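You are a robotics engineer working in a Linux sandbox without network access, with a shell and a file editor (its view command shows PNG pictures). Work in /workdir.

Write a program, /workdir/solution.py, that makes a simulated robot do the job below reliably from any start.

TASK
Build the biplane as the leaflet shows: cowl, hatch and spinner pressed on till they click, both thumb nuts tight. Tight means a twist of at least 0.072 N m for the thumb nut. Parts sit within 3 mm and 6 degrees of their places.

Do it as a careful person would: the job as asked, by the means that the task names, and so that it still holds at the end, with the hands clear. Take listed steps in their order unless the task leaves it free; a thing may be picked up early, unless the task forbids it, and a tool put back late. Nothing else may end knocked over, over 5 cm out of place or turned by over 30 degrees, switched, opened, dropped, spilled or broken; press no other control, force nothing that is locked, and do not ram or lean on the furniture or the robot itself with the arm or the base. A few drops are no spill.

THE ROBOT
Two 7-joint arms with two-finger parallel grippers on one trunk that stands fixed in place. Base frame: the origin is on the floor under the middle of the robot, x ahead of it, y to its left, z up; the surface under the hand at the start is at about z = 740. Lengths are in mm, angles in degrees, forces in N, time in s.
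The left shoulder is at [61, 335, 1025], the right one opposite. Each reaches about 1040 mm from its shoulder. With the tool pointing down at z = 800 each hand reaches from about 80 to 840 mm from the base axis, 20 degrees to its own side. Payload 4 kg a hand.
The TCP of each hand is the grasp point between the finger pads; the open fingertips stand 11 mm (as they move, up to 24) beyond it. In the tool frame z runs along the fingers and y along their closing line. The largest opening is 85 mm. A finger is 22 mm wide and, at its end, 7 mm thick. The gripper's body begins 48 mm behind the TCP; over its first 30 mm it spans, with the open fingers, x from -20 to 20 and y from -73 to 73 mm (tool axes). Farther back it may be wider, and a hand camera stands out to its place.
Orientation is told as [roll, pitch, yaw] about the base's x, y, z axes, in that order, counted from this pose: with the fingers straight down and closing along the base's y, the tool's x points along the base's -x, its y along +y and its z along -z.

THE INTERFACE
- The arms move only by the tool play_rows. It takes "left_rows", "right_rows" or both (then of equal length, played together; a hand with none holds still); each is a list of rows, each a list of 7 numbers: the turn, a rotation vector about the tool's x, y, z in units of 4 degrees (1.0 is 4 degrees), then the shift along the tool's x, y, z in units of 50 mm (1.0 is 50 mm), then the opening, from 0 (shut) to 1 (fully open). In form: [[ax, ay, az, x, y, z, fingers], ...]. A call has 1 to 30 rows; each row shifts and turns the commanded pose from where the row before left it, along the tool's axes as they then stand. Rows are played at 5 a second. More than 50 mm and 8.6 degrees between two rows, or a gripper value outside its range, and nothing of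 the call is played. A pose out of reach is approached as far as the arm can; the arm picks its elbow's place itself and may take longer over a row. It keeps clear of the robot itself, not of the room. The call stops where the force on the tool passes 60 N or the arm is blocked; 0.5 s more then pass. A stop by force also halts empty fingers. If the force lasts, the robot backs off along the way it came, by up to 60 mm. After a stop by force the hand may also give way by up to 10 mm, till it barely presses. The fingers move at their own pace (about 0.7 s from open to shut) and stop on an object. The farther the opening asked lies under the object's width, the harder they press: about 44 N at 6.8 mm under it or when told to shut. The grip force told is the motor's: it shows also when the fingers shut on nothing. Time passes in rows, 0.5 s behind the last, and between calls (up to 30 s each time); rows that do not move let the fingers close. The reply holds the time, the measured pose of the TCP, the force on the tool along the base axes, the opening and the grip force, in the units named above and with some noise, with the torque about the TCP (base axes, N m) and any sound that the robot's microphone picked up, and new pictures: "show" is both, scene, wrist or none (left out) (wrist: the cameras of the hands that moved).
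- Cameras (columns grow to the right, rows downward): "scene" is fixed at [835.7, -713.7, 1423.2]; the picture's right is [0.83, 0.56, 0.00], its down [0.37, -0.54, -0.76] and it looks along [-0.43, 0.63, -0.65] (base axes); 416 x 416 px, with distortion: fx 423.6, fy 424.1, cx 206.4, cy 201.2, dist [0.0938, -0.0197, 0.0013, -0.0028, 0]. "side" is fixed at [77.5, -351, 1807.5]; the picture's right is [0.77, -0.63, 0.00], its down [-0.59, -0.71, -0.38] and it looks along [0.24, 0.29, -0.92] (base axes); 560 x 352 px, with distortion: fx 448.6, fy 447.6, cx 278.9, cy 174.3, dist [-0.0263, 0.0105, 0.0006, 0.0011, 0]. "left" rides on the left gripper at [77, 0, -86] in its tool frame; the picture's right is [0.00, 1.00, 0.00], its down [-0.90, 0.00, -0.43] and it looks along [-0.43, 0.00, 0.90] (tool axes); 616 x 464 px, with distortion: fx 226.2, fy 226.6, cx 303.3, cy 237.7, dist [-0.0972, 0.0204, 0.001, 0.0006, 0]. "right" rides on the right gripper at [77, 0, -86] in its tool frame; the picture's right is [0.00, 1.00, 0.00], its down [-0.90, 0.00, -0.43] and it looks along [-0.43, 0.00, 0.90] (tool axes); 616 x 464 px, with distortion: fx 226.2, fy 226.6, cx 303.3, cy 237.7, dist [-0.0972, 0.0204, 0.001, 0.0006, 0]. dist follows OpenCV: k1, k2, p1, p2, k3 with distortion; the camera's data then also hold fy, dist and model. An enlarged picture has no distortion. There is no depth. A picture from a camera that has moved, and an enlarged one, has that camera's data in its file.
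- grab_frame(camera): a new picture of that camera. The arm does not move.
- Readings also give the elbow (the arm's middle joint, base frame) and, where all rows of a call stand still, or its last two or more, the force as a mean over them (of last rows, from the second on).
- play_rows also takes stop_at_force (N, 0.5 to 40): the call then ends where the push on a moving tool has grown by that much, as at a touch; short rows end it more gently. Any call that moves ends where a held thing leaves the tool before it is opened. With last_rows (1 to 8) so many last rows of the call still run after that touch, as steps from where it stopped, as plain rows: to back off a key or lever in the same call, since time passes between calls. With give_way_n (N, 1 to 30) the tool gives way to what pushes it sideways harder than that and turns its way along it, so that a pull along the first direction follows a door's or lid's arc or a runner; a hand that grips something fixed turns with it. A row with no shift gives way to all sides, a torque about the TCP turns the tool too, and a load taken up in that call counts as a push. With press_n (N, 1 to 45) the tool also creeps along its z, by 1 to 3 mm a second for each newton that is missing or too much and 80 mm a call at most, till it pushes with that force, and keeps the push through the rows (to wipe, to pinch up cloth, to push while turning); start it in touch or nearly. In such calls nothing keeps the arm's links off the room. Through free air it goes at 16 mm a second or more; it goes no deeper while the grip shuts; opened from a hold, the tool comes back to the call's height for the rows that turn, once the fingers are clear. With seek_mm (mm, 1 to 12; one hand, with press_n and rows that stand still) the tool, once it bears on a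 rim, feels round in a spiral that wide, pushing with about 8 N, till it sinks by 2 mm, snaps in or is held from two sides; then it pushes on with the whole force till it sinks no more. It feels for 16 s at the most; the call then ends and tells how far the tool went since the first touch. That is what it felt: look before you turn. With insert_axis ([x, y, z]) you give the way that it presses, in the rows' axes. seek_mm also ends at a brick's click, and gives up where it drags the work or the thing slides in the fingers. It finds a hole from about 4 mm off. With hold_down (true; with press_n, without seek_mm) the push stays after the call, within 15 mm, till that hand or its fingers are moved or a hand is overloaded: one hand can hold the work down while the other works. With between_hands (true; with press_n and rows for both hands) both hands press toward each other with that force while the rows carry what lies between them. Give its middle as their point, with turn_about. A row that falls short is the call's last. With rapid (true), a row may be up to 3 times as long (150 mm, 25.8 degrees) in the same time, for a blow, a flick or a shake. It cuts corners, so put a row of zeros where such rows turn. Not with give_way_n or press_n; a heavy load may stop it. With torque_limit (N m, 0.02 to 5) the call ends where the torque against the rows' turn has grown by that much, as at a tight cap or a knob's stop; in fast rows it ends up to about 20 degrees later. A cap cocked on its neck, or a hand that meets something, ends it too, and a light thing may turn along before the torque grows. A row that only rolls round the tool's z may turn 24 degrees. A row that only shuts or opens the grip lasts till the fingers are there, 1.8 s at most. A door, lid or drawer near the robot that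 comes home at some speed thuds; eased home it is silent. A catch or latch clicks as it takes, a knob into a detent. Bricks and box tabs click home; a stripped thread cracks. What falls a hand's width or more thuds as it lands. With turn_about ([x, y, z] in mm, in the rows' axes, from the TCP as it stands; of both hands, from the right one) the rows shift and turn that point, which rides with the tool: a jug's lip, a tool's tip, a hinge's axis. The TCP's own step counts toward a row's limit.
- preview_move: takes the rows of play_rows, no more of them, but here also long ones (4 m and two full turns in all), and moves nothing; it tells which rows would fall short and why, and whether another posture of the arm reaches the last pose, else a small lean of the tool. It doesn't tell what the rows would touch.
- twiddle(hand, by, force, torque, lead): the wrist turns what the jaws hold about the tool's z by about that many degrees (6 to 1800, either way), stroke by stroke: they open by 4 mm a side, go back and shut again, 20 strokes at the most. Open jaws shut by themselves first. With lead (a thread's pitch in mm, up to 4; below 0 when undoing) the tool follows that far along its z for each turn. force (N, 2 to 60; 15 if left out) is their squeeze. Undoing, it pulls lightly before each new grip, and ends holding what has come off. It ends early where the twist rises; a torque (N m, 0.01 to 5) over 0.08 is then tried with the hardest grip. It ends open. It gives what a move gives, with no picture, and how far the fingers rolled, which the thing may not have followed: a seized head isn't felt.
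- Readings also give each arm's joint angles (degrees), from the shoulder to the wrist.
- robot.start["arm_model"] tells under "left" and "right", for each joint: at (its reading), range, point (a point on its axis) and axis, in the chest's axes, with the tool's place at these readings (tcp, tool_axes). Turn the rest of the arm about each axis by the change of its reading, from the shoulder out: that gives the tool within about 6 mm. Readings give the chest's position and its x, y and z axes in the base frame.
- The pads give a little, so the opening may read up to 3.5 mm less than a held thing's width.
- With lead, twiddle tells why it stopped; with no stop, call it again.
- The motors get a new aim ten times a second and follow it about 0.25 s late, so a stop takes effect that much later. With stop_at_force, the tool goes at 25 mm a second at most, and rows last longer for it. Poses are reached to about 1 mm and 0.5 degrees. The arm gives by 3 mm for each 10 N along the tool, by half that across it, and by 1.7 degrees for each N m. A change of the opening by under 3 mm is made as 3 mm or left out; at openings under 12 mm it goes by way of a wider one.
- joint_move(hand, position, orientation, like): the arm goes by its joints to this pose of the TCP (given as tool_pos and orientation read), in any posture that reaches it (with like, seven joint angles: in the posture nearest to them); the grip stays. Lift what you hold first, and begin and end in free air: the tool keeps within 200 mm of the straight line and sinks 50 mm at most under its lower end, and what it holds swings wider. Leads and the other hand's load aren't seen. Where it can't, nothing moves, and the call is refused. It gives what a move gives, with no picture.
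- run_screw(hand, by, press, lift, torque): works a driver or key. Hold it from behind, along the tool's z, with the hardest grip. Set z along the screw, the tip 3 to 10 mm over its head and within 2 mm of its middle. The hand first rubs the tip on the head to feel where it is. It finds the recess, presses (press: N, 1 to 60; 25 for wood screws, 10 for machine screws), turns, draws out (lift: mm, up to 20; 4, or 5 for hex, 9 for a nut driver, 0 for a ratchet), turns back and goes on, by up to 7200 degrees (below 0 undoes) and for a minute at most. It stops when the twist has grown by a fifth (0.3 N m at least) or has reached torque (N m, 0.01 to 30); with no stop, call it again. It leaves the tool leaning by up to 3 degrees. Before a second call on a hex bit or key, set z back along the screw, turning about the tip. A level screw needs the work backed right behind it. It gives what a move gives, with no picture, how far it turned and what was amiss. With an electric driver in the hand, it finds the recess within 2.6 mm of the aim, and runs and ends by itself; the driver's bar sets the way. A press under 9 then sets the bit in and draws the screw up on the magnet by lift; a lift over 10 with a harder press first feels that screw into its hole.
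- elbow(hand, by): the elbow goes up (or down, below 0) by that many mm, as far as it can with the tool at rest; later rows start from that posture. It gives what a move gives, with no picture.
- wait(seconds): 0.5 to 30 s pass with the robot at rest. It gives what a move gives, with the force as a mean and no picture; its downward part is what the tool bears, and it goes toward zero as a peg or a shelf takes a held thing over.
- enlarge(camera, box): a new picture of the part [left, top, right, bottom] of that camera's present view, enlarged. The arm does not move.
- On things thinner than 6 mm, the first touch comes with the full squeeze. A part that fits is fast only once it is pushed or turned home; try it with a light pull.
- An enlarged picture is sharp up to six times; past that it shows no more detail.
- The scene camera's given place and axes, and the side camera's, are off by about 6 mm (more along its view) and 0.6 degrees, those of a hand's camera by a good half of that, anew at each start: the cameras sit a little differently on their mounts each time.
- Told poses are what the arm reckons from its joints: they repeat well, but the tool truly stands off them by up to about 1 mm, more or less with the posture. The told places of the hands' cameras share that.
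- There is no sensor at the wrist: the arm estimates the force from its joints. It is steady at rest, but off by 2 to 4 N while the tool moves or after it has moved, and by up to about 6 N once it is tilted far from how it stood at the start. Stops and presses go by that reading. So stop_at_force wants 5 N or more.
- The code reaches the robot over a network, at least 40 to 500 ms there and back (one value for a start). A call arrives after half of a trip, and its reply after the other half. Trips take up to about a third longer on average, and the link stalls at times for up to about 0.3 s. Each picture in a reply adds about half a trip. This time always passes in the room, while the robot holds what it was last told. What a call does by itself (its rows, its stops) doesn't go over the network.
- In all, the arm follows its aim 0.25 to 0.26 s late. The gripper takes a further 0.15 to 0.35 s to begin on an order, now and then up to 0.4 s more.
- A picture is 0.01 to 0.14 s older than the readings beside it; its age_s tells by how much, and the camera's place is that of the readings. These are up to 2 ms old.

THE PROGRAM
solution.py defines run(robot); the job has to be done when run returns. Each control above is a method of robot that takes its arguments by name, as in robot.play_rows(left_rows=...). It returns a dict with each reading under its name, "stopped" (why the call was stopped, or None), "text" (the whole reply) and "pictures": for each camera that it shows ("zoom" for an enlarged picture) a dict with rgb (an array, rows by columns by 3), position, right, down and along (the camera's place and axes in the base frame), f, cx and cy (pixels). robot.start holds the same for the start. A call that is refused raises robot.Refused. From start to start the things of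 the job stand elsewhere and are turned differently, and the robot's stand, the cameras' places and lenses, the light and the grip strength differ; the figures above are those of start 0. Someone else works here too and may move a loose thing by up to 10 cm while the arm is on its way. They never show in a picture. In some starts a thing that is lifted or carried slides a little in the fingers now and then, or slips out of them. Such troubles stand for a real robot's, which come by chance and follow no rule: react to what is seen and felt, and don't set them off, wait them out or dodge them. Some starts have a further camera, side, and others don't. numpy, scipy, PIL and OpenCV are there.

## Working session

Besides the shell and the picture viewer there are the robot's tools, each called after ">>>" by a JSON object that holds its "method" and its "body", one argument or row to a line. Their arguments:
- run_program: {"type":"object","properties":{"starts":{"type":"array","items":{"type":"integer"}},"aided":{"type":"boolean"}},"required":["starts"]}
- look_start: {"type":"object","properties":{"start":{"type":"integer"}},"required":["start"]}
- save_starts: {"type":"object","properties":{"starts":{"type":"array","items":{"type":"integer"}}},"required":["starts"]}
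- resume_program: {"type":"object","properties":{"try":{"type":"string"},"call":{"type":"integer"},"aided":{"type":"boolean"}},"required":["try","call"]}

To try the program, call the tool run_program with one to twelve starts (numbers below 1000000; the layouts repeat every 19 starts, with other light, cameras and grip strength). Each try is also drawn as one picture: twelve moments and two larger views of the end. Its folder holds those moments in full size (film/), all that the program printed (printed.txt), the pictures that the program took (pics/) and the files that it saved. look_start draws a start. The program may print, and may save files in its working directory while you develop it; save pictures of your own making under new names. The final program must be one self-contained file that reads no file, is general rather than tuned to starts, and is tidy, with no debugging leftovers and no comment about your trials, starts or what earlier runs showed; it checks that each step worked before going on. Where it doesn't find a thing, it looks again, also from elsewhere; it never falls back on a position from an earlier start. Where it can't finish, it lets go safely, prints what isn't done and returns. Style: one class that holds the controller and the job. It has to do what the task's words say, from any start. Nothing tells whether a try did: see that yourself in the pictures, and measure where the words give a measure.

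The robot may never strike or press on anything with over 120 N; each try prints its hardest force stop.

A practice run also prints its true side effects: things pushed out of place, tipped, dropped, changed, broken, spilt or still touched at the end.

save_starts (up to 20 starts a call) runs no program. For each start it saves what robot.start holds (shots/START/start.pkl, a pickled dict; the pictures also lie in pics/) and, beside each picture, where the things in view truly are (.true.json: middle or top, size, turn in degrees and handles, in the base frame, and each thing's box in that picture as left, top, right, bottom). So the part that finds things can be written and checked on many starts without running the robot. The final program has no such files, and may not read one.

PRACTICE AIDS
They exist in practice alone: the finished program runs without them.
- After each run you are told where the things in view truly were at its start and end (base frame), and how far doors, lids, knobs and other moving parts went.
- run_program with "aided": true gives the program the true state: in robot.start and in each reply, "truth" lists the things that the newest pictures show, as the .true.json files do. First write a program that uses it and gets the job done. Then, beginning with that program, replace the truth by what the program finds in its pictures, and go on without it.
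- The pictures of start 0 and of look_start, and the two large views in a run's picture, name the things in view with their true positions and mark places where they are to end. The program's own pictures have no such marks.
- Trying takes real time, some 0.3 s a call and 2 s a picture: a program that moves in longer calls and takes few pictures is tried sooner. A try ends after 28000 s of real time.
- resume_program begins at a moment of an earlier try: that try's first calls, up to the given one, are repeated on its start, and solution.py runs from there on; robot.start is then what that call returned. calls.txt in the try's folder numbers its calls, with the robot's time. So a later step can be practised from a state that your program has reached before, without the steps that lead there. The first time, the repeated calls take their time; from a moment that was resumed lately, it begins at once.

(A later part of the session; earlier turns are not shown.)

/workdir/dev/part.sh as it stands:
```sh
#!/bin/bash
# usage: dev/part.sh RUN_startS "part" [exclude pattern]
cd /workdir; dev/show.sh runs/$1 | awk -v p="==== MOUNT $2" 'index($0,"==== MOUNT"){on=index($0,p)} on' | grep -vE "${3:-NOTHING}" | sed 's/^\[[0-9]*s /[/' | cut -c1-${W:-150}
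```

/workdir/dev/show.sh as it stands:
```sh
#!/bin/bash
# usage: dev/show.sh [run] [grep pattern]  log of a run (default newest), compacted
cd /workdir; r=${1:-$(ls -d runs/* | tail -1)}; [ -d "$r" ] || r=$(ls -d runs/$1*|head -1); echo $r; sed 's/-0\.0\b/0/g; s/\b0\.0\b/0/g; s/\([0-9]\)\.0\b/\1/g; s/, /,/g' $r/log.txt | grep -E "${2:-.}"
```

>>> {"method": "run_program", "body": {
  "starts": [201,202,203,204,205,206,207,208,209,210,211,212]
}}

```text
start 201: the program ran to its end; ended at 2036 s after 871 calls; force stops 0; side effects: none; picture: runs/051_start201/film.png
truly, at the start (base frame, mm): lower wing middle [543.0, 331.0, 768.0], turned -90.0 degrees; lower wing middle [463.0, -261.0, 768.0], turned -90.0 degrees; wing strut middle [476.0, 170.0, 799.0], turned -90.0 degrees; wing strut middle [476.0, -100.0, 799.0], turned -90.0 degrees; upper wing middle [543.0, -205.0, 768.0], turned -90.0 degrees; tailplane middle [464.0, 340.0, 766.0], turned -90.0 degrees; tail fin middle [546.0, 214.0, 781.0], turned -90.0 degrees; micro receiver middle [402.0, 363.0, 762.0], turned -84.0 degrees; two-cell battery middle [277.0, -244.0, 764.0], turned 69.0 degrees; nose motor middle [337.0, 270.0, 768.0], turned -90.0 degrees; small propeller middle [359.0, 370.0, 782.0], turned -90.0 degrees; thumb nut middle [200.0, -291.0, 746.0], turned 159.0 degrees; thumb nut middle [383.0, -107.0, 758.0], turned -26.0 degrees; top cowl middle [265.0, 174.0, 761.0], turned -17.0 degrees; canopy hatch middle [282.0, -177.0, 766.0], turned 115.0 degrees; spinner cone middle [319.0, -305.0, 781.0], turned -90.0 degrees
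truly, at the end (base frame, mm): lower wing middle [386.0, 112.0, 780.0], turned -91.0 degrees; lower wing middle [385.0, -41.0, 779.0], turned -90.0 degrees; wing strut middle [382.0, 144.0, 823.0], turned -91.0 degrees; wing strut middle [380.0, -73.0, 822.0], turned -91.0 degrees; upper wing middle [385.0, 35.0, 868.0], turned -91.0 degrees; tailplane middle [544.0, 35.0, 815.0], turned -90.0 degrees; tail fin middle [549.0, 35.0, 835.0], turned -90.0 degrees; micro receiver middle [342.0, 36.0, 815.0], turned -90.0 degrees; two-cell battery middle [445.0, 36.0, 813.0], turned -90.0 degrees; nose motor middle [301.0, 36.0, 796.0], turned -90.0 degrees; small propeller middle [289.0, 36.0, 795.0], turned -90.0 degrees; thumb nut middle [380.0, 12.0, 878.0], turned 165.0 degrees; thumb nut middle [380.0, 60.0, 879.0], turned -149.0 degrees; top cowl middle [341.0, 36.0, 821.0], turned -90.0 degrees; canopy hatch middle [444.0, 35.0, 826.0], turned 90.0 degrees; spinner cone middle [276.0, 36.0, 795.0], turned -90.0 degrees
/workdir/runs/051_start201
The biplane is built.

start 202: the program ran to its end; ended at 1661 s after 786 calls; force stops 0; side effects: none; picture: runs/051_start202/film.png
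truly, at the start (base frame, mm): lower wing middle [593.0, 282.0, 768.0], turned -90.0 degrees; lower wing middle [513.0, -311.0, 768.0], turned -90.0 degrees; wing strut middle [526.0, 120.0, 799.0], turned -90.0 degrees; wing strut middle [526.0, -150.0, 799.0], turned -90.0 degrees; upper wing middle [593.0, -255.0, 768.0], turned -90.0 degrees; tailplane middle [514.0, 290.0, 766.0], turned -90.0 degrees; tail fin middle [595.0, 164.0, 781.0], turned -90.0 degrees; micro receiver middle [317.0, 114.0, 762.0], turned 171.0 degrees; two-cell battery middle [514.0, -193.0, 764.0], turned -141.0 degrees; nose motor middle [387.0, 220.0, 768.0], turned -90.0 degrees; small propeller middle [409.0, 320.0, 782.0], turned -90.0 degrees; thumb nut middle [413.0, -210.0, 758.0], turned 132.0 degrees; thumb nut middle [309.0, -355.0, 758.0], turned -85.0 degrees; top cowl middle [360.0, 337.0, 761.0], turned 149.0 degrees; canopy hatch middle [416.0, -271.0, 766.0], turned -121.0 degrees; spinner cone middle [369.0, -355.0, 781.0], turned -90.0 degrees
truly, at the end (base frame, mm): lower wing middle [434.0, 63.0, 779.0], turned -90.0 degrees; lower wing middle [435.0, -90.0, 779.0], turned -89.0 degrees; wing strut middle [429.0, 95.0, 822.0], turned -90.0 degrees; wing strut middle [431.0, -122.0, 822.0], turned -90.0 degrees; upper wing middle [435.0, -13.0, 868.0], turned -90.0 degrees; tailplane middle [593.0, -13.0, 814.0], turned -89.0 degrees; tail fin middle [598.0, -12.0, 834.0], turned -90.0 degrees; micro receiver middle [391.0, -14.0, 815.0], turned 90.0 degrees; two-cell battery middle [494.0, -13.0, 813.0], turned 91.0 degrees; nose motor middle [350.0, -14.0, 796.0], turned -90.0 degrees; small propeller middle [338.0, -14.0, 795.0], turned -90.0 degrees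; thumb nut middle [430.0, -37.0, 878.0], turned 41.0 degrees; thumb nut middle [430.0, 11.0, 878.0], turned 37.0 degrees; top cowl middle [391.0, -13.0, 821.0], turned 90.0 degrees; canopy hatch middle [494.0, -13.0, 826.0], turned 90.0 degrees; spinner cone middle [325.0, -14.0, 795.0], turned -90.0 degrees
/workdir/runs/051_start202
The biplane is built.

start 203: the program ran to its end; ended at 1608 s after 822 calls; force stops 0; side effects: none; picture: runs/051_start203/film.png
truly, at the start (base frame, mm): lower wing middle [593.0, 431.0, 768.0], turned -90.0 degrees; lower wing middle [513.0, -161.0, 768.0], turned -90.0 degrees; wing strut middle [526.0, 270.0, 799.0], turned -90.0 degrees; wing strut middle [526.0, 0.0, 799.0], turned -90.0 degrees; upper wing middle [593.0, -105.0, 768.0], turned -90.0 degrees; tailplane middle [514.0, 440.0, 766.0], turned -90.0 degrees; tail fin middle [596.0, 314.0, 781.0], turned -90.0 degrees; micro receiver middle [449.0, 505.0, 762.0], turned -3.0 degrees; two-cell battery middle [282.0, -143.0, 764.0], turned 24.0 degrees; nose motor middle [387.0, 370.0, 768.0], turned -90.0 degrees; small propeller middle [409.0, 470.0, 782.0], turned -90.0 degrees; thumb nut middle [470.0, -50.0, 758.0], turned 123.0 degrees; thumb nut middle [378.0, -171.0, 758.0], turned -134.0 degrees; top cowl middle [344.0, 490.0, 761.0], turned -51.0 degrees; canopy hatch middle [375.0, -83.0, 766.0], turned -177.0 degrees; spinner cone middle [369.0, -205.0, 781.0], turned -90.0 degrees
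truly, at the end (base frame, mm): lower wing middle [434.0, 214.0, 779.0], turned -89.0 degrees; lower wing middle [436.0, 61.0, 780.0], turned -89.0 degrees; wing strut middle [428.0, 246.0, 822.0], turned -89.0 degrees; wing strut middle [432.0, 29.0, 823.0], turned -89.0 degrees; upper wing middle [435.0, 138.0, 868.0], turned -89.0 degrees; tailplane middle [593.0, 140.0, 815.0], turned -89.0 degrees; tail fin middle [598.0, 140.0, 835.0], turned -89.0 degrees; micro receiver middle [391.0, 137.0, 815.0], turned -89.0 degrees; two-cell battery middle [494.0, 139.0, 813.0], turned -89.0 degrees; nose motor middle [350.0, 137.0, 796.0], turned -89.0 degrees; small propeller middle [338.0, 137.0, 795.0], turned -89.0 degrees; thumb nut middle [430.0, 114.0, 879.0], turned 56.0 degrees; thumb nut middle [430.0, 162.0, 878.0], turned 161.0 degrees; top cowl middle [391.0, 137.0, 821.0], turned -89.0 degrees; canopy hatch middle [494.0, 138.0, 826.0], turned 91.0 degrees; spinner cone middle [325.0, 136.0, 796.0], turned -89.0 degrees
/workdir/runs/051_start203
The biplane is built.

start 204: the program ran to its end; ended at 1798 s after 783 calls; force stops 0; side effects: none; picture: runs/051_start204/film.png
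truly, at the start (base frame, mm): lower wing middle [593.0, 331.0, 768.0], turned -90.0 degrees; lower wing middle [513.0, -261.0, 768.0], turned -90.0 degrees; wing strut middle [526.0, 170.0, 799.0], turned -90.0 degrees; wing strut middle [526.0, -100.0, 799.0], turned -90.0 degrees; upper wing middle [593.0, -205.0, 768.0], turned -90.0 degrees; tailplane middle [514.0, 340.0, 766.0], turned -90.0 degrees; tail fin middle [596.0, 214.0, 781.0], turned -90.0 degrees; micro receiver middle [378.0, 366.0, 762.0], turned -38.0 degrees; two-cell battery middle [435.0, -254.0, 764.0], turned 97.0 degrees; nose motor middle [387.0, 270.0, 768.0], turned -90.0 degrees; small propeller middle [409.0, 370.0, 782.0], turned -90.0 degrees; thumb nut middle [396.0, -166.0, 758.0], turned -56.0 degrees; thumb nut middle [334.0, -235.0, 758.0], turned -109.0 degrees; top cowl middle [326.0, 93.0, 761.0], turned 0.0 degrees; canopy hatch middle [328.0, -175.0, 766.0], turned 111.0 degrees; spinner cone middle [369.0, -305.0, 781.0], turned -90.0 degrees
truly, at the end (base frame, mm): lower wing middle [436.0, 110.0, 779.0], turned -90.0 degrees; lower wing middle [436.0, -43.0, 780.0], turned -90.0 degrees; wing strut middle [431.0, 142.0, 822.0], turned -90.0 degrees; wing strut middle [431.0, -75.0, 822.0], turned -90.0 degrees; upper wing middle [436.0, 33.0, 868.0], turned -90.0 degrees; tailplane middle [594.0, 34.0, 814.0], turned -90.0 degrees; tail fin middle [599.0, 34.0, 834.0], turned -90.0 degrees; micro receiver middle [392.0, 33.0, 815.0], turned -90.0 degrees; two-cell battery middle [494.0, 34.0, 813.0], turned 90.0 degrees; nose motor middle [351.0, 33.0, 796.0], turned -90.0 degrees; small propeller middle [339.0, 33.0, 795.0], turned -90.0 degrees; thumb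 nut middle [430.0, 10.0, 879.0], turned -80.0 degrees; thumb nut middle [430.0, 58.0, 878.0], turned -143.0 degrees; top cowl middle [391.0, 34.0, 821.0], turned 90.0 degrees; canopy hatch middle [494.0, 34.0, 826.0], turned 90.0 degrees; spinner cone middle [326.0, 33.0, 795.0], turned -90.0 degrees
/workdir/runs/051_start204
The biplane is built.

start 205: the program ran to its end; ended at 1552 s after 796 calls; force stops 0; side effects: none; picture: runs/051_start205/film.png
truly, at the start (base frame, mm): lower wing middle [643.0, 331.0, 768.0], turned -90.0 degrees; lower wing middle [563.0, -261.0, 768.0], turned -90.0 degrees; wing strut middle [576.0, 170.0, 799.0], turned -90.0 degrees; wing strut middle [576.0, -100.0, 799.0], turned -90.0 degrees; upper wing middle [643.0, -205.0, 768.0], turned -90.0 degrees; tailplane middle [564.0, 340.0, 766.0], turned -90.0 degrees; tail fin middle [646.0, 214.0, 781.0], turned -90.0 degrees; micro receiver middle [339.0, 103.0, 762.0], turned -92.0 degrees; two-cell battery middle [355.0, -141.0, 764.0], turned 8.0 degrees; nose motor middle [437.0, 270.0, 768.0], turned -90.0 degrees; small propeller middle [459.0, 370.0, 782.0], turned -90.0 degrees; thumb nut middle [397.0, -292.0, 758.0], turned 141.0 degrees; thumb nut middle [488.0, -299.0, 758.0], turned 6.0 degrees; top cowl middle [384.0, 194.0, 761.0], turned 177.0 degrees; canopy hatch middle [509.0, -113.0, 766.0], turned 110.0 degrees; spinner cone middle [419.0, -305.0, 781.0], turned -90.0 degrees
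truly, at the end (base frame, mm): lower wing middle [485.0, 112.0, 779.0], turned -90.0 degrees; lower wing middle [485.0, -41.0, 779.0], turned -90.0 degrees; wing strut middle [480.0, 145.0, 822.0], turned -90.0 degrees; wing strut middle [480.0, -73.0, 822.0], turned -90.0 degrees; upper wing middle [486.0, 36.0, 868.0], turned -90.0 degrees; tailplane middle [643.0, 35.0, 814.0], turned -91.0 degrees; tail fin middle [649.0, 36.0, 834.0], turned -90.0 degrees; micro receiver middle [441.0, 35.0, 815.0], turned -90.0 degrees; two-cell battery middle [544.0, 35.0, 813.0], turned -90.0 degrees; nose motor middle [401.0, 35.0, 796.0], turned -90.0 degrees; small propeller middle [389.0, 35.0, 795.0], turned -90.0 degrees; thumb nut middle [480.0, 60.0, 878.0], turned 94.0 degrees; thumb nut middle [480.0, 12.0, 878.0], turned 116.0 degrees; top cowl middle [441.0, 36.0, 821.0], turned 91.0 degrees; canopy hatch middle [544.0, 36.0, 826.0], turned 90.0 degrees; spinner cone middle [376.0, 35.0, 795.0], turned -90.0 degrees
/workdir/runs/051_start205
The biplane is built.

start 206: the program ran to its end; ended at 2123 s after 1270 calls; force stops 0; side effects: biplane nut on the floor; picture: runs/051_start206/film.png
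truly, at the start (base frame, mm): lower wing middle [643.0, 332.0, 768.0], turned -90.0 degrees; lower wing middle [563.0, -261.0, 768.0], turned -90.0 degrees; wing strut middle [576.0, 170.0, 799.0], turned -90.0 degrees; wing strut middle [576.0, -100.0, 799.0], turned -90.0 degrees; upper wing middle [643.0, -205.0, 768.0], turned -90.0 degrees; tailplane middle [564.0, 340.0, 766.0], turned -90.0 degrees; tail fin middle [645.0, 214.0, 781.0], turned -90.0 degrees; micro receiver middle [338.0, 10.0, 762.0], turned -142.0 degrees; two-cell battery middle [352.0, -146.0, 764.0], turned -29.0 degrees; nose motor middle [437.0, 270.0, 768.0], turned -90.0 degrees; small propeller middle [459.0, 370.0, 782.0], turned -90.0 degrees; thumb nut middle [345.0, -286.0, 758.0], turned 54.0 degrees; thumb nut middle [482.0, -251.0, 758.0], turned 41.0 degrees; top cowl middle [634.0, 144.0, 761.0], turned -1.0 degrees; canopy hatch middle [347.0, -211.0, 766.0], turned 14.0 degrees; spinner cone middle [419.0, -305.0, 781.0], turned -90.0 degrees
truly, at the end (base frame, mm): lower wing middle [484.0, 114.0, 779.0], turned -90.0 degrees; lower wing middle [486.0, -39.0, 779.0], turned -89.0 degrees; wing strut middle [479.0, 146.0, 822.0], turned -90.0 degrees; wing strut middle [481.0, -72.0, 822.0], turned -90.0 degrees; upper wing middle [485.0, 37.0, 868.0], turned -90.0 degrees; tailplane middle [643.0, 39.0, 814.0], turned -90.0 degrees; tail fin middle [648.0, 39.0, 834.0], turned -90.0 degrees; micro receiver middle [441.0, 37.0, 815.0], turned 90.0 degrees; two-cell battery middle [544.0, 38.0, 813.0], turned -90.0 degrees; nose motor middle [400.0, 37.0, 796.0], turned -90.0 degrees; small propeller middle [388.0, 37.0, 795.0], turned -89.0 degrees; thumb nut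 middle [479.0, 61.0, 878.0], turned 8.0 degrees; thumb nut middle [1085.0, -354.0, 9.0], turned -89.0 degrees; top cowl middle [440.0, 37.0, 821.0], turned -90.0 degrees; canopy hatch middle [543.0, 38.0, 826.0], turned -89.0 degrees; spinner cone middle [375.0, 37.0, 795.0], turned -90.0 degrees
/workdir/runs/051_start206
right nut: the right nut does not get tight
right nut: the right nut is not where it was
The right nut is not to be found.
Not done: right nut

start 207: the program ran to its end; ended at 1447 s after 742 calls; force stops 0; side effects: none; picture: runs/051_start207/film.png
truly, at the start (base frame, mm): lower wing middle [593.0, 282.0, 768.0], turned -90.0 degrees; lower wing middle [513.0, -311.0, 768.0], turned -90.0 degrees; wing strut middle [526.0, 120.0, 799.0], turned -90.0 degrees; wing strut middle [526.0, -150.0, 799.0], turned -90.0 degrees; upper wing middle [593.0, -255.0, 768.0], turned -90.0 degrees; tailplane middle [514.0, 290.0, 766.0], turned -90.0 degrees; tail fin middle [595.0, 164.0, 781.0], turned -90.0 degrees; micro receiver middle [356.0, -105.0, 762.0], turned 58.0 degrees; two-cell battery middle [382.0, -177.0, 764.0], turned -82.0 degrees; nose motor middle [387.0, 220.0, 768.0], turned -90.0 degrees; small propeller middle [409.0, 320.0, 782.0], turned -90.0 degrees; thumb nut middle [315.0, -376.0, 758.0], turned -162.0 degrees; thumb nut middle [338.0, -284.0, 758.0], turned 111.0 degrees; top cowl middle [296.0, -91.0, 761.0], turned 30.0 degrees; canopy hatch middle [308.0, -200.0, 766.0], turned -127.0 degrees; spinner cone middle [369.0, -355.0, 781.0], turned -90.0 degrees
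truly, at the end (base frame, mm): lower wing middle [434.0, 64.0, 779.0], turned -89.0 degrees; lower wing middle [437.0, -90.0, 780.0], turned -89.0 degrees; wing strut middle [428.0, 96.0, 822.0], turned -89.0 degrees; wing strut middle [433.0, -122.0, 823.0], turned -89.0 degrees; upper wing middle [435.0, -13.0, 868.0], turned -89.0 degrees; tailplane middle [593.0, -10.0, 815.0], turned -89.0 degrees; tail fin middle [599.0, -10.0, 835.0], turned -89.0 degrees; micro receiver middle [391.0, -13.0, 815.0], turned -89.0 degrees; two-cell battery middle [494.0, -12.0, 813.0], turned -89.0 degrees; nose motor middle [350.0, -14.0, 796.0], turned -89.0 degrees; small propeller middle [338.0, -14.0, 796.0], turned -89.0 degrees; thumb nut middle [430.0, -36.0, 879.0], turned 146.0 degrees; thumb nut middle [430.0, 12.0, 879.0], turned -135.0 degrees; top cowl middle [391.0, -14.0, 821.0], turned -89.0 degrees; canopy hatch middle [494.0, -12.0, 826.0], turned 91.0 degrees; spinner cone middle [325.0, -15.0, 796.0], turned -89.0 degrees
/workdir/runs/051_start207
The biplane is built.

start 208: the program ran to its end; ended at 1557 s after 786 calls; force stops 0; side effects: none; picture: runs/051_start208/film.png
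truly, at the start (base frame, mm): lower wing middle [593.0, 282.0, 768.0], turned -90.0 degrees; lower wing middle [513.0, -311.0, 768.0], turned -90.0 degrees; wing strut middle [526.0, 120.0, 799.0], turned -90.0 degrees; wing strut middle [526.0, -150.0, 799.0], turned -90.0 degrees; upper wing middle [593.0, -255.0, 768.0], turned -90.0 degrees; tailplane middle [514.0, 290.0, 766.0], turned -90.0 degrees; tail fin middle [595.0, 164.0, 781.0], turned -90.0 degrees; micro receiver middle [458.0, 173.0, 762.0], turned -38.0 degrees; two-cell battery middle [505.0, -198.0, 764.0], turned -18.0 degrees; nose motor middle [387.0, 220.0, 768.0], turned -90.0 degrees; small propeller middle [409.0, 320.0, 782.0], turned -90.0 degrees; thumb nut middle [288.0, -223.0, 758.0], turned 57.0 degrees; thumb nut middle [439.0, -185.0, 758.0], turned 12.0 degrees; top cowl middle [531.0, 400.0, 759.0], turned 147.0 degrees; canopy hatch middle [348.0, -172.0, 766.0], turned -112.0 degrees; spinner cone middle [369.0, -355.0, 781.0], turned -90.0 degrees
truly, at the end (base frame, mm): lower wing middle [434.0, 61.0, 779.0], turned -90.0 degrees; lower wing middle [435.0, -92.0, 779.0], turned -90.0 degrees; wing strut middle [428.0, 93.0, 822.0], turned -90.0 degrees; wing strut middle [431.0, -124.0, 822.0], turned -90.0 degrees; upper wing middle [435.0, -16.0, 868.0], turned -90.0 degrees; tailplane middle [593.0, -14.0, 814.0], turned -90.0 degrees; tail fin middle [598.0, -14.0, 834.0], turned -90.0 degrees; micro receiver middle [391.0, -16.0, 815.0], turned -90.0 degrees; two-cell battery middle [494.0, -15.0, 813.0], turned -90.0 degrees; nose motor middle [350.0, -16.0, 796.0], turned -90.0 degrees; small propeller middle [338.0, -16.0, 795.0], turned -90.0 degrees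; thumb nut middle [429.0, 9.0, 878.0], turned -3.0 degrees; thumb nut middle [430.0, -39.0, 878.0], turned 143.0 degrees; top cowl middle [391.0, -15.0, 821.0], turned -90.0 degrees; canopy hatch middle [493.0, -15.0, 826.0], turned 90.0 degrees; spinner cone middle [325.0, -16.0, 795.0], turned -90.0 degrees
/workdir/runs/051_start208
The biplane is built.

start 209: the program ran to its end; ended at 1694 s after 838 calls; force stops 0; side effects: none; picture: runs/051_start209/film.png
truly, at the start (base frame, mm): lower wing middle [543.0, 232.0, 768.0], turned -90.0 degrees; lower wing middle [463.0, -361.0, 768.0], turned -90.0 degrees; wing strut middle [476.0, 70.0, 799.0], turned -90.0 degrees; wing strut middle [476.0, -200.0, 799.0], turned -90.0 degrees; upper wing middle [543.0, -305.0, 768.0], turned -90.0 degrees; tailplane middle [464.0, 240.0, 766.0], turned -90.0 degrees; tail fin middle [545.0, 114.0, 781.0], turned -90.0 degrees; micro receiver middle [249.0, 130.0, 762.0], turned 160.0 degrees; two-cell battery middle [358.0, -392.0, 764.0], turned -167.0 degrees; nose motor middle [337.0, 170.0, 768.0], turned -90.0 degrees; small propeller middle [359.0, 270.0, 782.0], turned -90.0 degrees; thumb nut middle [276.0, -262.0, 758.0], turned 121.0 degrees; thumb nut middle [285.0, -307.0, 758.0], turned 47.0 degrees; top cowl middle [555.0, 23.0, 761.0], turned -97.0 degrees; canopy hatch middle [378.0, -231.0, 766.0], turned -68.0 degrees; spinner cone middle [319.0, -405.0, 781.0], turned -90.0 degrees
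truly, at the end (base frame, mm): lower wing middle [385.0, 11.0, 779.0], turned -90.0 degrees; lower wing middle [387.0, -142.0, 780.0], turned -89.0 degrees; wing strut middle [381.0, 44.0, 822.0], turned -90.0 degrees; wing strut middle [383.0, -174.0, 823.0], turned -90.0 degrees; upper wing middle [386.0, -65.0, 868.0], turned -90.0 degrees; tailplane middle [544.0, -64.0, 815.0], turned -90.0 degrees; tail fin middle [549.0, -64.0, 835.0], turned -89.0 degrees; micro receiver middle [342.0, -65.0, 815.0], turned 90.0 degrees; two-cell battery middle [445.0, -65.0, 813.0], turned 90.0 degrees; nose motor middle [301.0, -66.0, 796.0], turned -90.0 degrees; small propeller middle [289.0, -66.0, 795.0], turned -90.0 degrees; thumb nut middle [381.0, -41.0, 878.0], turned 85.0 degrees; thumb nut middle [381.0, -89.0, 879.0], turned -17.0 degrees; top cowl middle [342.0, -65.0, 821.0], turned 90.0 degrees; canopy hatch middle [445.0, -65.0, 826.0], turned -90.0 degrees; spinner cone middle [276.0, -66.0, 795.0], turned -90.0 degrees
/workdir/runs/051_start209
battery: the battery lies askew in the fingers
The biplane is built.

start 210: the program ran to its end; ended at 1798 s after 755 calls; force stops 0; side effects: none; picture: runs/051_start210/film.png
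truly, at the start (base frame, mm): lower wing middle [593.0, 281.0, 768.0], turned -90.0 degrees; lower wing middle [513.0, -311.0, 768.0], turned -90.0 degrees; wing strut middle [526.0, 120.0, 799.0], turned -90.0 degrees; wing strut middle [526.0, -150.0, 799.0], turned -90.0 degrees; upper wing middle [593.0, -255.0, 768.0], turned -90.0 degrees; tailplane middle [514.0, 290.0, 766.0], turned -90.0 degrees; tail fin middle [596.0, 164.0, 781.0], turned -90.0 degrees; micro receiver middle [367.0, 322.0, 762.0], turned -94.0 degrees; two-cell battery middle [310.0, -184.0, 764.0], turned -42.0 degrees; nose motor middle [387.0, 220.0, 768.0], turned -90.0 degrees; small propeller middle [409.0, 320.0, 782.0], turned -90.0 degrees; thumb nut middle [458.0, -301.0, 758.0], turned 126.0 degrees; thumb nut middle [408.0, -364.0, 758.0], turned 174.0 degrees; top cowl middle [347.0, -110.0, 761.0], turned 33.0 degrees; canopy hatch middle [389.0, -184.0, 766.0], turned -116.0 degrees; spinner cone middle [369.0, -355.0, 781.0], turned -90.0 degrees
truly, at the end (base frame, mm): lower wing middle [434.0, 64.0, 779.0], turned -89.0 degrees; lower wing middle [437.0, -89.0, 780.0], turned -88.0 degrees; wing strut middle [428.0, 97.0, 822.0], turned -89.0 degrees; wing strut middle [433.0, -121.0, 824.0], turned -89.0 degrees; upper wing middle [435.0, -12.0, 868.0], turned -89.0 degrees; tailplane middle [594.0, -10.0, 815.0], turned -89.0 degrees; tail fin middle [599.0, -10.0, 835.0], turned -89.0 degrees; micro receiver middle [391.0, -13.0, 815.0], turned 91.0 degrees; two-cell battery middle [495.0, -11.0, 813.0], turned -89.0 degrees; nose motor middle [351.0, -13.0, 796.0], turned -89.0 degrees; small propeller middle [339.0, -13.0, 796.0], turned -89.0 degrees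; thumb nut middle [431.0, -36.0, 879.0], turned -134.0 degrees; thumb nut middle [430.0, 12.0, 879.0], turned 142.0 degrees; top cowl middle [391.0, -13.0, 822.0], turned -89.0 degrees; canopy hatch middle [494.0, -11.0, 826.0], turned 91.0 degrees; spinner cone middle [326.0, -13.0, 796.0], turned -89.0 degrees
/workdir/runs/051_start210
The biplane is built.

start 211: the program ran to its end; ended at 1725 s after 963 calls; force stops 0; side effects: none; picture: runs/051_start211/film.png
truly, at the start (base frame, mm): lower wing middle [593.0, 231.0, 768.0], turned -90.0 degrees; lower wing middle [513.0, -361.0, 768.0], turned -90.0 degrees; wing strut middle [526.0, 70.0, 799.0], turned -90.0 degrees; wing strut middle [526.0, -200.0, 799.0], turned -90.0 degrees; upper wing middle [593.0, -305.0, 768.0], turned -90.0 degrees; tailplane middle [514.0, 240.0, 766.0], turned -90.0 degrees; tail fin middle [596.0, 114.0, 781.0], turned -90.0 degrees; micro receiver middle [464.0, 243.0, 762.0], turned -99.0 degrees; two-cell battery middle [445.0, -238.0, 764.0], turned 111.0 degrees; nose motor middle [387.0, 170.0, 768.0], turned -90.0 degrees; small propeller middle [409.0, 270.0, 782.0], turned -90.0 degrees; thumb nut middle [500.0, -244.0, 758.0], turned 62.0 degrees; thumb nut middle [295.0, -221.0, 758.0], turned 51.0 degrees; top cowl middle [525.0, 143.0, 761.0], turned -97.0 degrees; canopy hatch middle [326.0, -342.0, 766.0], turned -170.0 degrees; spinner cone middle [369.0, -405.0, 781.0], turned -90.0 degrees
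truly, at the end (base frame, mm): lower wing middle [593.0, 231.0, 768.0], turned -90.0 degrees; lower wing middle [513.0, -361.0, 768.0], turned -90.0 degrees; wing strut middle [526.0, 70.0, 799.0], turned -90.0 degrees; wing strut middle [526.0, -200.0, 799.0], turned -90.0 degrees; upper wing middle [593.0, -305.0, 768.0], turned -90.0 degrees; tailplane middle [593.0, -63.0, 814.0], turned -90.0 degrees; tail fin middle [652.0, 6.0, 746.0], turned 178.0 degrees; micro receiver middle [391.0, -63.0, 815.0], turned 90.0 degrees; two-cell battery middle [494.0, -63.0, 813.0], turned 90.0 degrees; nose motor middle [350.0, -63.0, 796.0], turned -90.0 degrees; small propeller middle [338.0, -63.0, 795.0], turned -90.0 degrees; thumb nut middle [500.0, -244.0, 758.0], turned 62.0 degrees; thumb nut middle [295.0, -221.0, 758.0], turned 51.0 degrees; top cowl middle [391.0, -63.0, 821.0], turned 91.0 degrees; canopy hatch middle [494.0, -63.0, 826.0], turned 90.0 degrees; spinner cone middle [325.0, -63.0, 795.0], turned -90.0 degrees
/workdir/runs/051_start211
tailplane: the tailplane slipped out of the fingers
tailplane: the tailplane slipped out of the fingers
tailplane: the hands did not meet
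tailplane: the tailplane slipped out of the fingers
fin: the fin slipped out of the fingers
fin: no hand can get at the fin
The fin is not to be found.
Not done: fin, left wing, right wing, left strut, right strut, upper wing, left nut, right nut

start 212: the program ran to its end; ended at 1685 s after 775 calls; force stops 0; side effects: none; picture: runs/051_start212/film.png
truly, at the start (base frame, mm): lower wing middle [593.0, 331.0, 768.0], turned -90.0 degrees; lower wing middle [513.0, -261.0, 768.0], turned -90.0 degrees; wing strut middle [526.0, 170.0, 799.0], turned -90.0 degrees; wing strut middle [526.0, -100.0, 799.0], turned -90.0 degrees; upper wing middle [593.0, -205.0, 768.0], turned -90.0 degrees; tailplane middle [514.0, 340.0, 766.0], turned -90.0 degrees; tail fin middle [596.0, 214.0, 781.0], turned -90.0 degrees; micro receiver middle [367.0, 323.0, 762.0], turned 7.0 degrees; two-cell battery middle [466.0, -109.0, 764.0], turned -52.0 degrees; nose motor middle [387.0, 270.0, 768.0], turned -90.0 degrees; small propeller middle [409.0, 370.0, 782.0], turned -90.0 degrees; thumb nut middle [332.0, -195.0, 758.0], turned -56.0 degrees; thumb nut middle [369.0, -325.0, 758.0], turned 12.0 degrees; top cowl middle [330.0, 90.0, 761.0], turned -98.0 degrees; canopy hatch middle [393.0, -157.0, 766.0], turned -158.0 degrees; spinner cone middle [369.0, -305.0, 781.0], turned -90.0 degrees
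truly, at the end (base frame, mm): lower wing middle [435.0, 111.0, 779.0], turned -90.0 degrees; lower wing middle [435.0, -42.0, 779.0], turned -90.0 degrees; wing strut middle [430.0, 143.0, 822.0], turned -90.0 degrees; wing strut middle [430.0, -74.0, 822.0], turned -90.0 degrees; upper wing middle [435.0, 34.0, 868.0], turned -90.0 degrees; tailplane middle [593.0, 35.0, 814.0], turned -90.0 degrees; tail fin middle [598.0, 35.0, 834.0], turned -90.0 degrees; micro receiver middle [391.0, 35.0, 815.0], turned -90.0 degrees; two-cell battery middle [494.0, 35.0, 813.0], turned -90.0 degrees; nose motor middle [350.0, 35.0, 796.0], turned -90.0 degrees; small propeller middle [338.0, 35.0, 795.0], turned -90.0 degrees; thumb nut middle [430.0, 59.0, 878.0], turned -123.0 degrees; thumb nut middle [430.0, 11.0, 878.0], turned -72.0 degrees; top cowl middle [391.0, 35.0, 821.0], turned -90.0 degrees; canopy hatch middle [494.0, 35.0, 826.0], turned 90.0 degrees; spinner cone middle [325.0, 35.0, 795.0], turned -90.0 degrees
/workdir/runs/051_start212
The biplane is built.
```

```bash
cd /workdir && ls && W=200 dev/part.sh 051_start206 "right nut" | tail -60
```

```text
__pycache__
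dev
mk.sh
pics
runs
shots
solution.py
src
src_033
src_040
src_041
src_042
src_045
src_051
start0
tmp
[c941] cand274 right nut [[52,-18],[318,-452]]
[c956] rec275 right nut 0.00 [55.9,-5.1,13.1,105.5,48.5,4] awk 124 7.5s
[c990] fit276 easel 0.80 doubt 0.71 d [-12,-18.8,0,0.1,-0.4,-4.3]
[c990] fit277 easel 0.81 doubt 0.44 d [-5.6,4.7,0,0.1,-0.2,-4.4]
[c990] fit278 easel 0.99 doubt 0.32 d [0.7,31.9,0.4,-0.1,-0.5,-4.6]
[c990] fit279 easel 0.98 doubt 0.32 d [0.7,-28.1,0.4,-0.1,-0.5,-4.6]
[c990] cand280 right nut [[48,20],[308,452]]
[c998] rec281 right nut 0.62 [30.6,25.7,8.7,87.5,-12.8,-141.1] awk 76 4.6s
[c1034] rec282 right nut 0.04 [3.2,-28.8,119.8,-0.2,0,0.3] awk 0 0.1s
[c1038] fit283 easel 0.38 doubt 0.94 d [-14.1,-18.4,0,0,0,-4.4]
[c1038] fit284 easel 0.74 doubt 0.73 d [-2.3,85.2,1,0.9,-0.5,-3.7]
[c1038] fit285 easel 1.00 doubt 0.36 d [-1.3,30.6,0.2,0.3,0.1,-4.3]
[c1038] fit286 easel 1.00 doubt 0.36 d [-1.3,-29.4,0.2,0.3,0.1,-4.3]
[c1038] cand287 right nut [[-31,-23],[200,421],[89,16],[176,55]]
[c1046] rec288 right nut 0.00 [-37.6,-56,8.7,-73.8,66.3,73.8] awk 90 3.2s
[c1061] rec289 right nut 0.34 [191.7,456.7,8.1,-93.9,25.3,22.9] awk 97 7.6s
[c1073] fit290 easel 0.41 doubt 0.48 d [-12.4,-20.2,0,0.1,-0.3,-4.3]
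[c1073] fit291 easel 0.49 doubt 0.43 d [-6.3,0.5,0,0,0,-4.3]
[c1073] fit292 easel 1.00 doubt 0.30 d [0.1,30.3,0.5,-0.2,-0.3,-4.4]
[c1073] fit293 easel 1.00 doubt 0.30 d [0.1,-29.7,0.5,-0.2,-0.3,-4.4]
[c1073] cand294 right nut [[63,-6],[-33,23]]
[c1089] rec295 right nut 0.00 3.1s
[c1095] fit296 easel 0.00 doubt inf d [0,0,0,0,0,0]
[c1095] fit297 easel 0.00 doubt inf d [0,0,0,0,0,0]
[c1095] fit298 easel 0.00 doubt inf d [0,0,0,0,0,0]
[c1095] fit299 easel 0.00 doubt inf d [0,0,0,0,0,0]
[c1095] cand300 right nut [[69,18],[54,-21],[-177,-83],[245,-110],[90,15],[-176,-218]]
[c1123] rec301 right nut 0.40 [62.9,-14.6,6.5,-14.8,101.6,135.4] awk 89 7.4s
[c1134] rec302 right nut 0.19 [-218.9,-92.2,-4.7,-32.3,68.3,-43.2] awk 83 7.8s
[c1134] UNWIND right False [92.5,22.6,48.6,105.2,-19.3,60.9,82.5]
[c1140] fit303 easel 0.00 doubt inf d [0,0,0,0,0,0]
[c1140] fit304 easel 0.00 doubt inf d [0,0,0,0,0,0]
[c1140] fit305 easel 0.00 doubt inf d [0,0,0,0,0,0]
[c1140] fit306 easel 0.00 doubt inf d [0,0,0,0,0,0]
[c1140] cand307 right nut [[65,-7]]
[c1154] fit308 easel 0.57 doubt 0.41 d [-14.3,-17.3,0,0.2,0.9,-4.5]
[c1154] fit309 easel 0.66 doubt 0.51 d [-7.3,6.1,-0.2,-0.1,0,-4.6]
[c1154] fit310 easel 0.87 doubt 0.24 d [-0.9,32.5,0.5,0.2,-0.3,-4.4]
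[c1154] fit311 easel 0.87 doubt 0.25 d [-0.9,-27.5,0.5,0.2,-0.3,-4.5]
[c1154] cand312 right nut [[-37,-184]]
[c1168] fit313 easel 0.39 doubt 0.96 d [-9.6,-0.3,0,0,0,-4.2]
[c1168] fit314 easel 0.44 doubt 0.59 d [-5,2.7,0,0,0,-4.2]
[c1168] fit315 easel 1.00 doubt 0.23 d [1.1,29.8,0.5,-0.1,0,-4.3]
[c1168] fit316 easel 1.00 doubt 0.23 d [1.1,-30.2,0.5,-0.1,0,-4.3]
[c1168] cand317 right nut [[-72,29]]
[c1182] fit318 easel 0.21 doubt 1.13 d [-6.3,67.5,0,0,0,-4.2]
[c1182] fit319 easel 1.00 doubt 0.85 d [-0.3,88.7,0,-0.1,-0.4,-4.1]
[c1182] fit320 easel 1.00 doubt 0.85 d [-0.3,28.8,0,-0.1,-0.4,-4.1]
[c1182] fit321 easel 0.00 doubt inf d [0,0,0,0,0,0]
[c1182] cand322 right nut [[-180,-175],[52,-21]]
[c1195] rec323 right nut 0.30 [-212,-170.9,-0.6,-52.1,-97.5,38.6] awk 111 8.0s
[c1209] rec324 right nut 0.02 [52.4,-3.9,12,125.6,-37.6,75.9] awk 124 7.3s
[c1213] fit325 easel 0.80 doubt 0.71 d [-11.5,-19.1,0,0.1,-0.5,-4.3]
[c1213] fit326 easel 0.82 doubt 0.44 d [-5.2,4.2,0,0,-0.2,-4.3]
[c1213] fit327 easel 1.00 doubt 0.32 d [1,31.5,0.3,-0.1,-0.4,-4.6]
[c1213] fit328 easel 1.00 doubt 0.32 d [1,-28.4,0.4,-0.1,-0.4,-4.6]
[c1213] cand329 right nut [[46,20],[321,452]]
[c1221] rec330 right nut 0.62 [30.9,25.3,8.8,-59,-42.6,94.8] awk 75 4.2s
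[c1268] rec331 right nut 0.10 [-3.7,-30.3,120.8,-0.6,0,0.4] awk 1 0.1s
[c1270] CHECKPOINT end call 1270 real 1476 cpu 178
```

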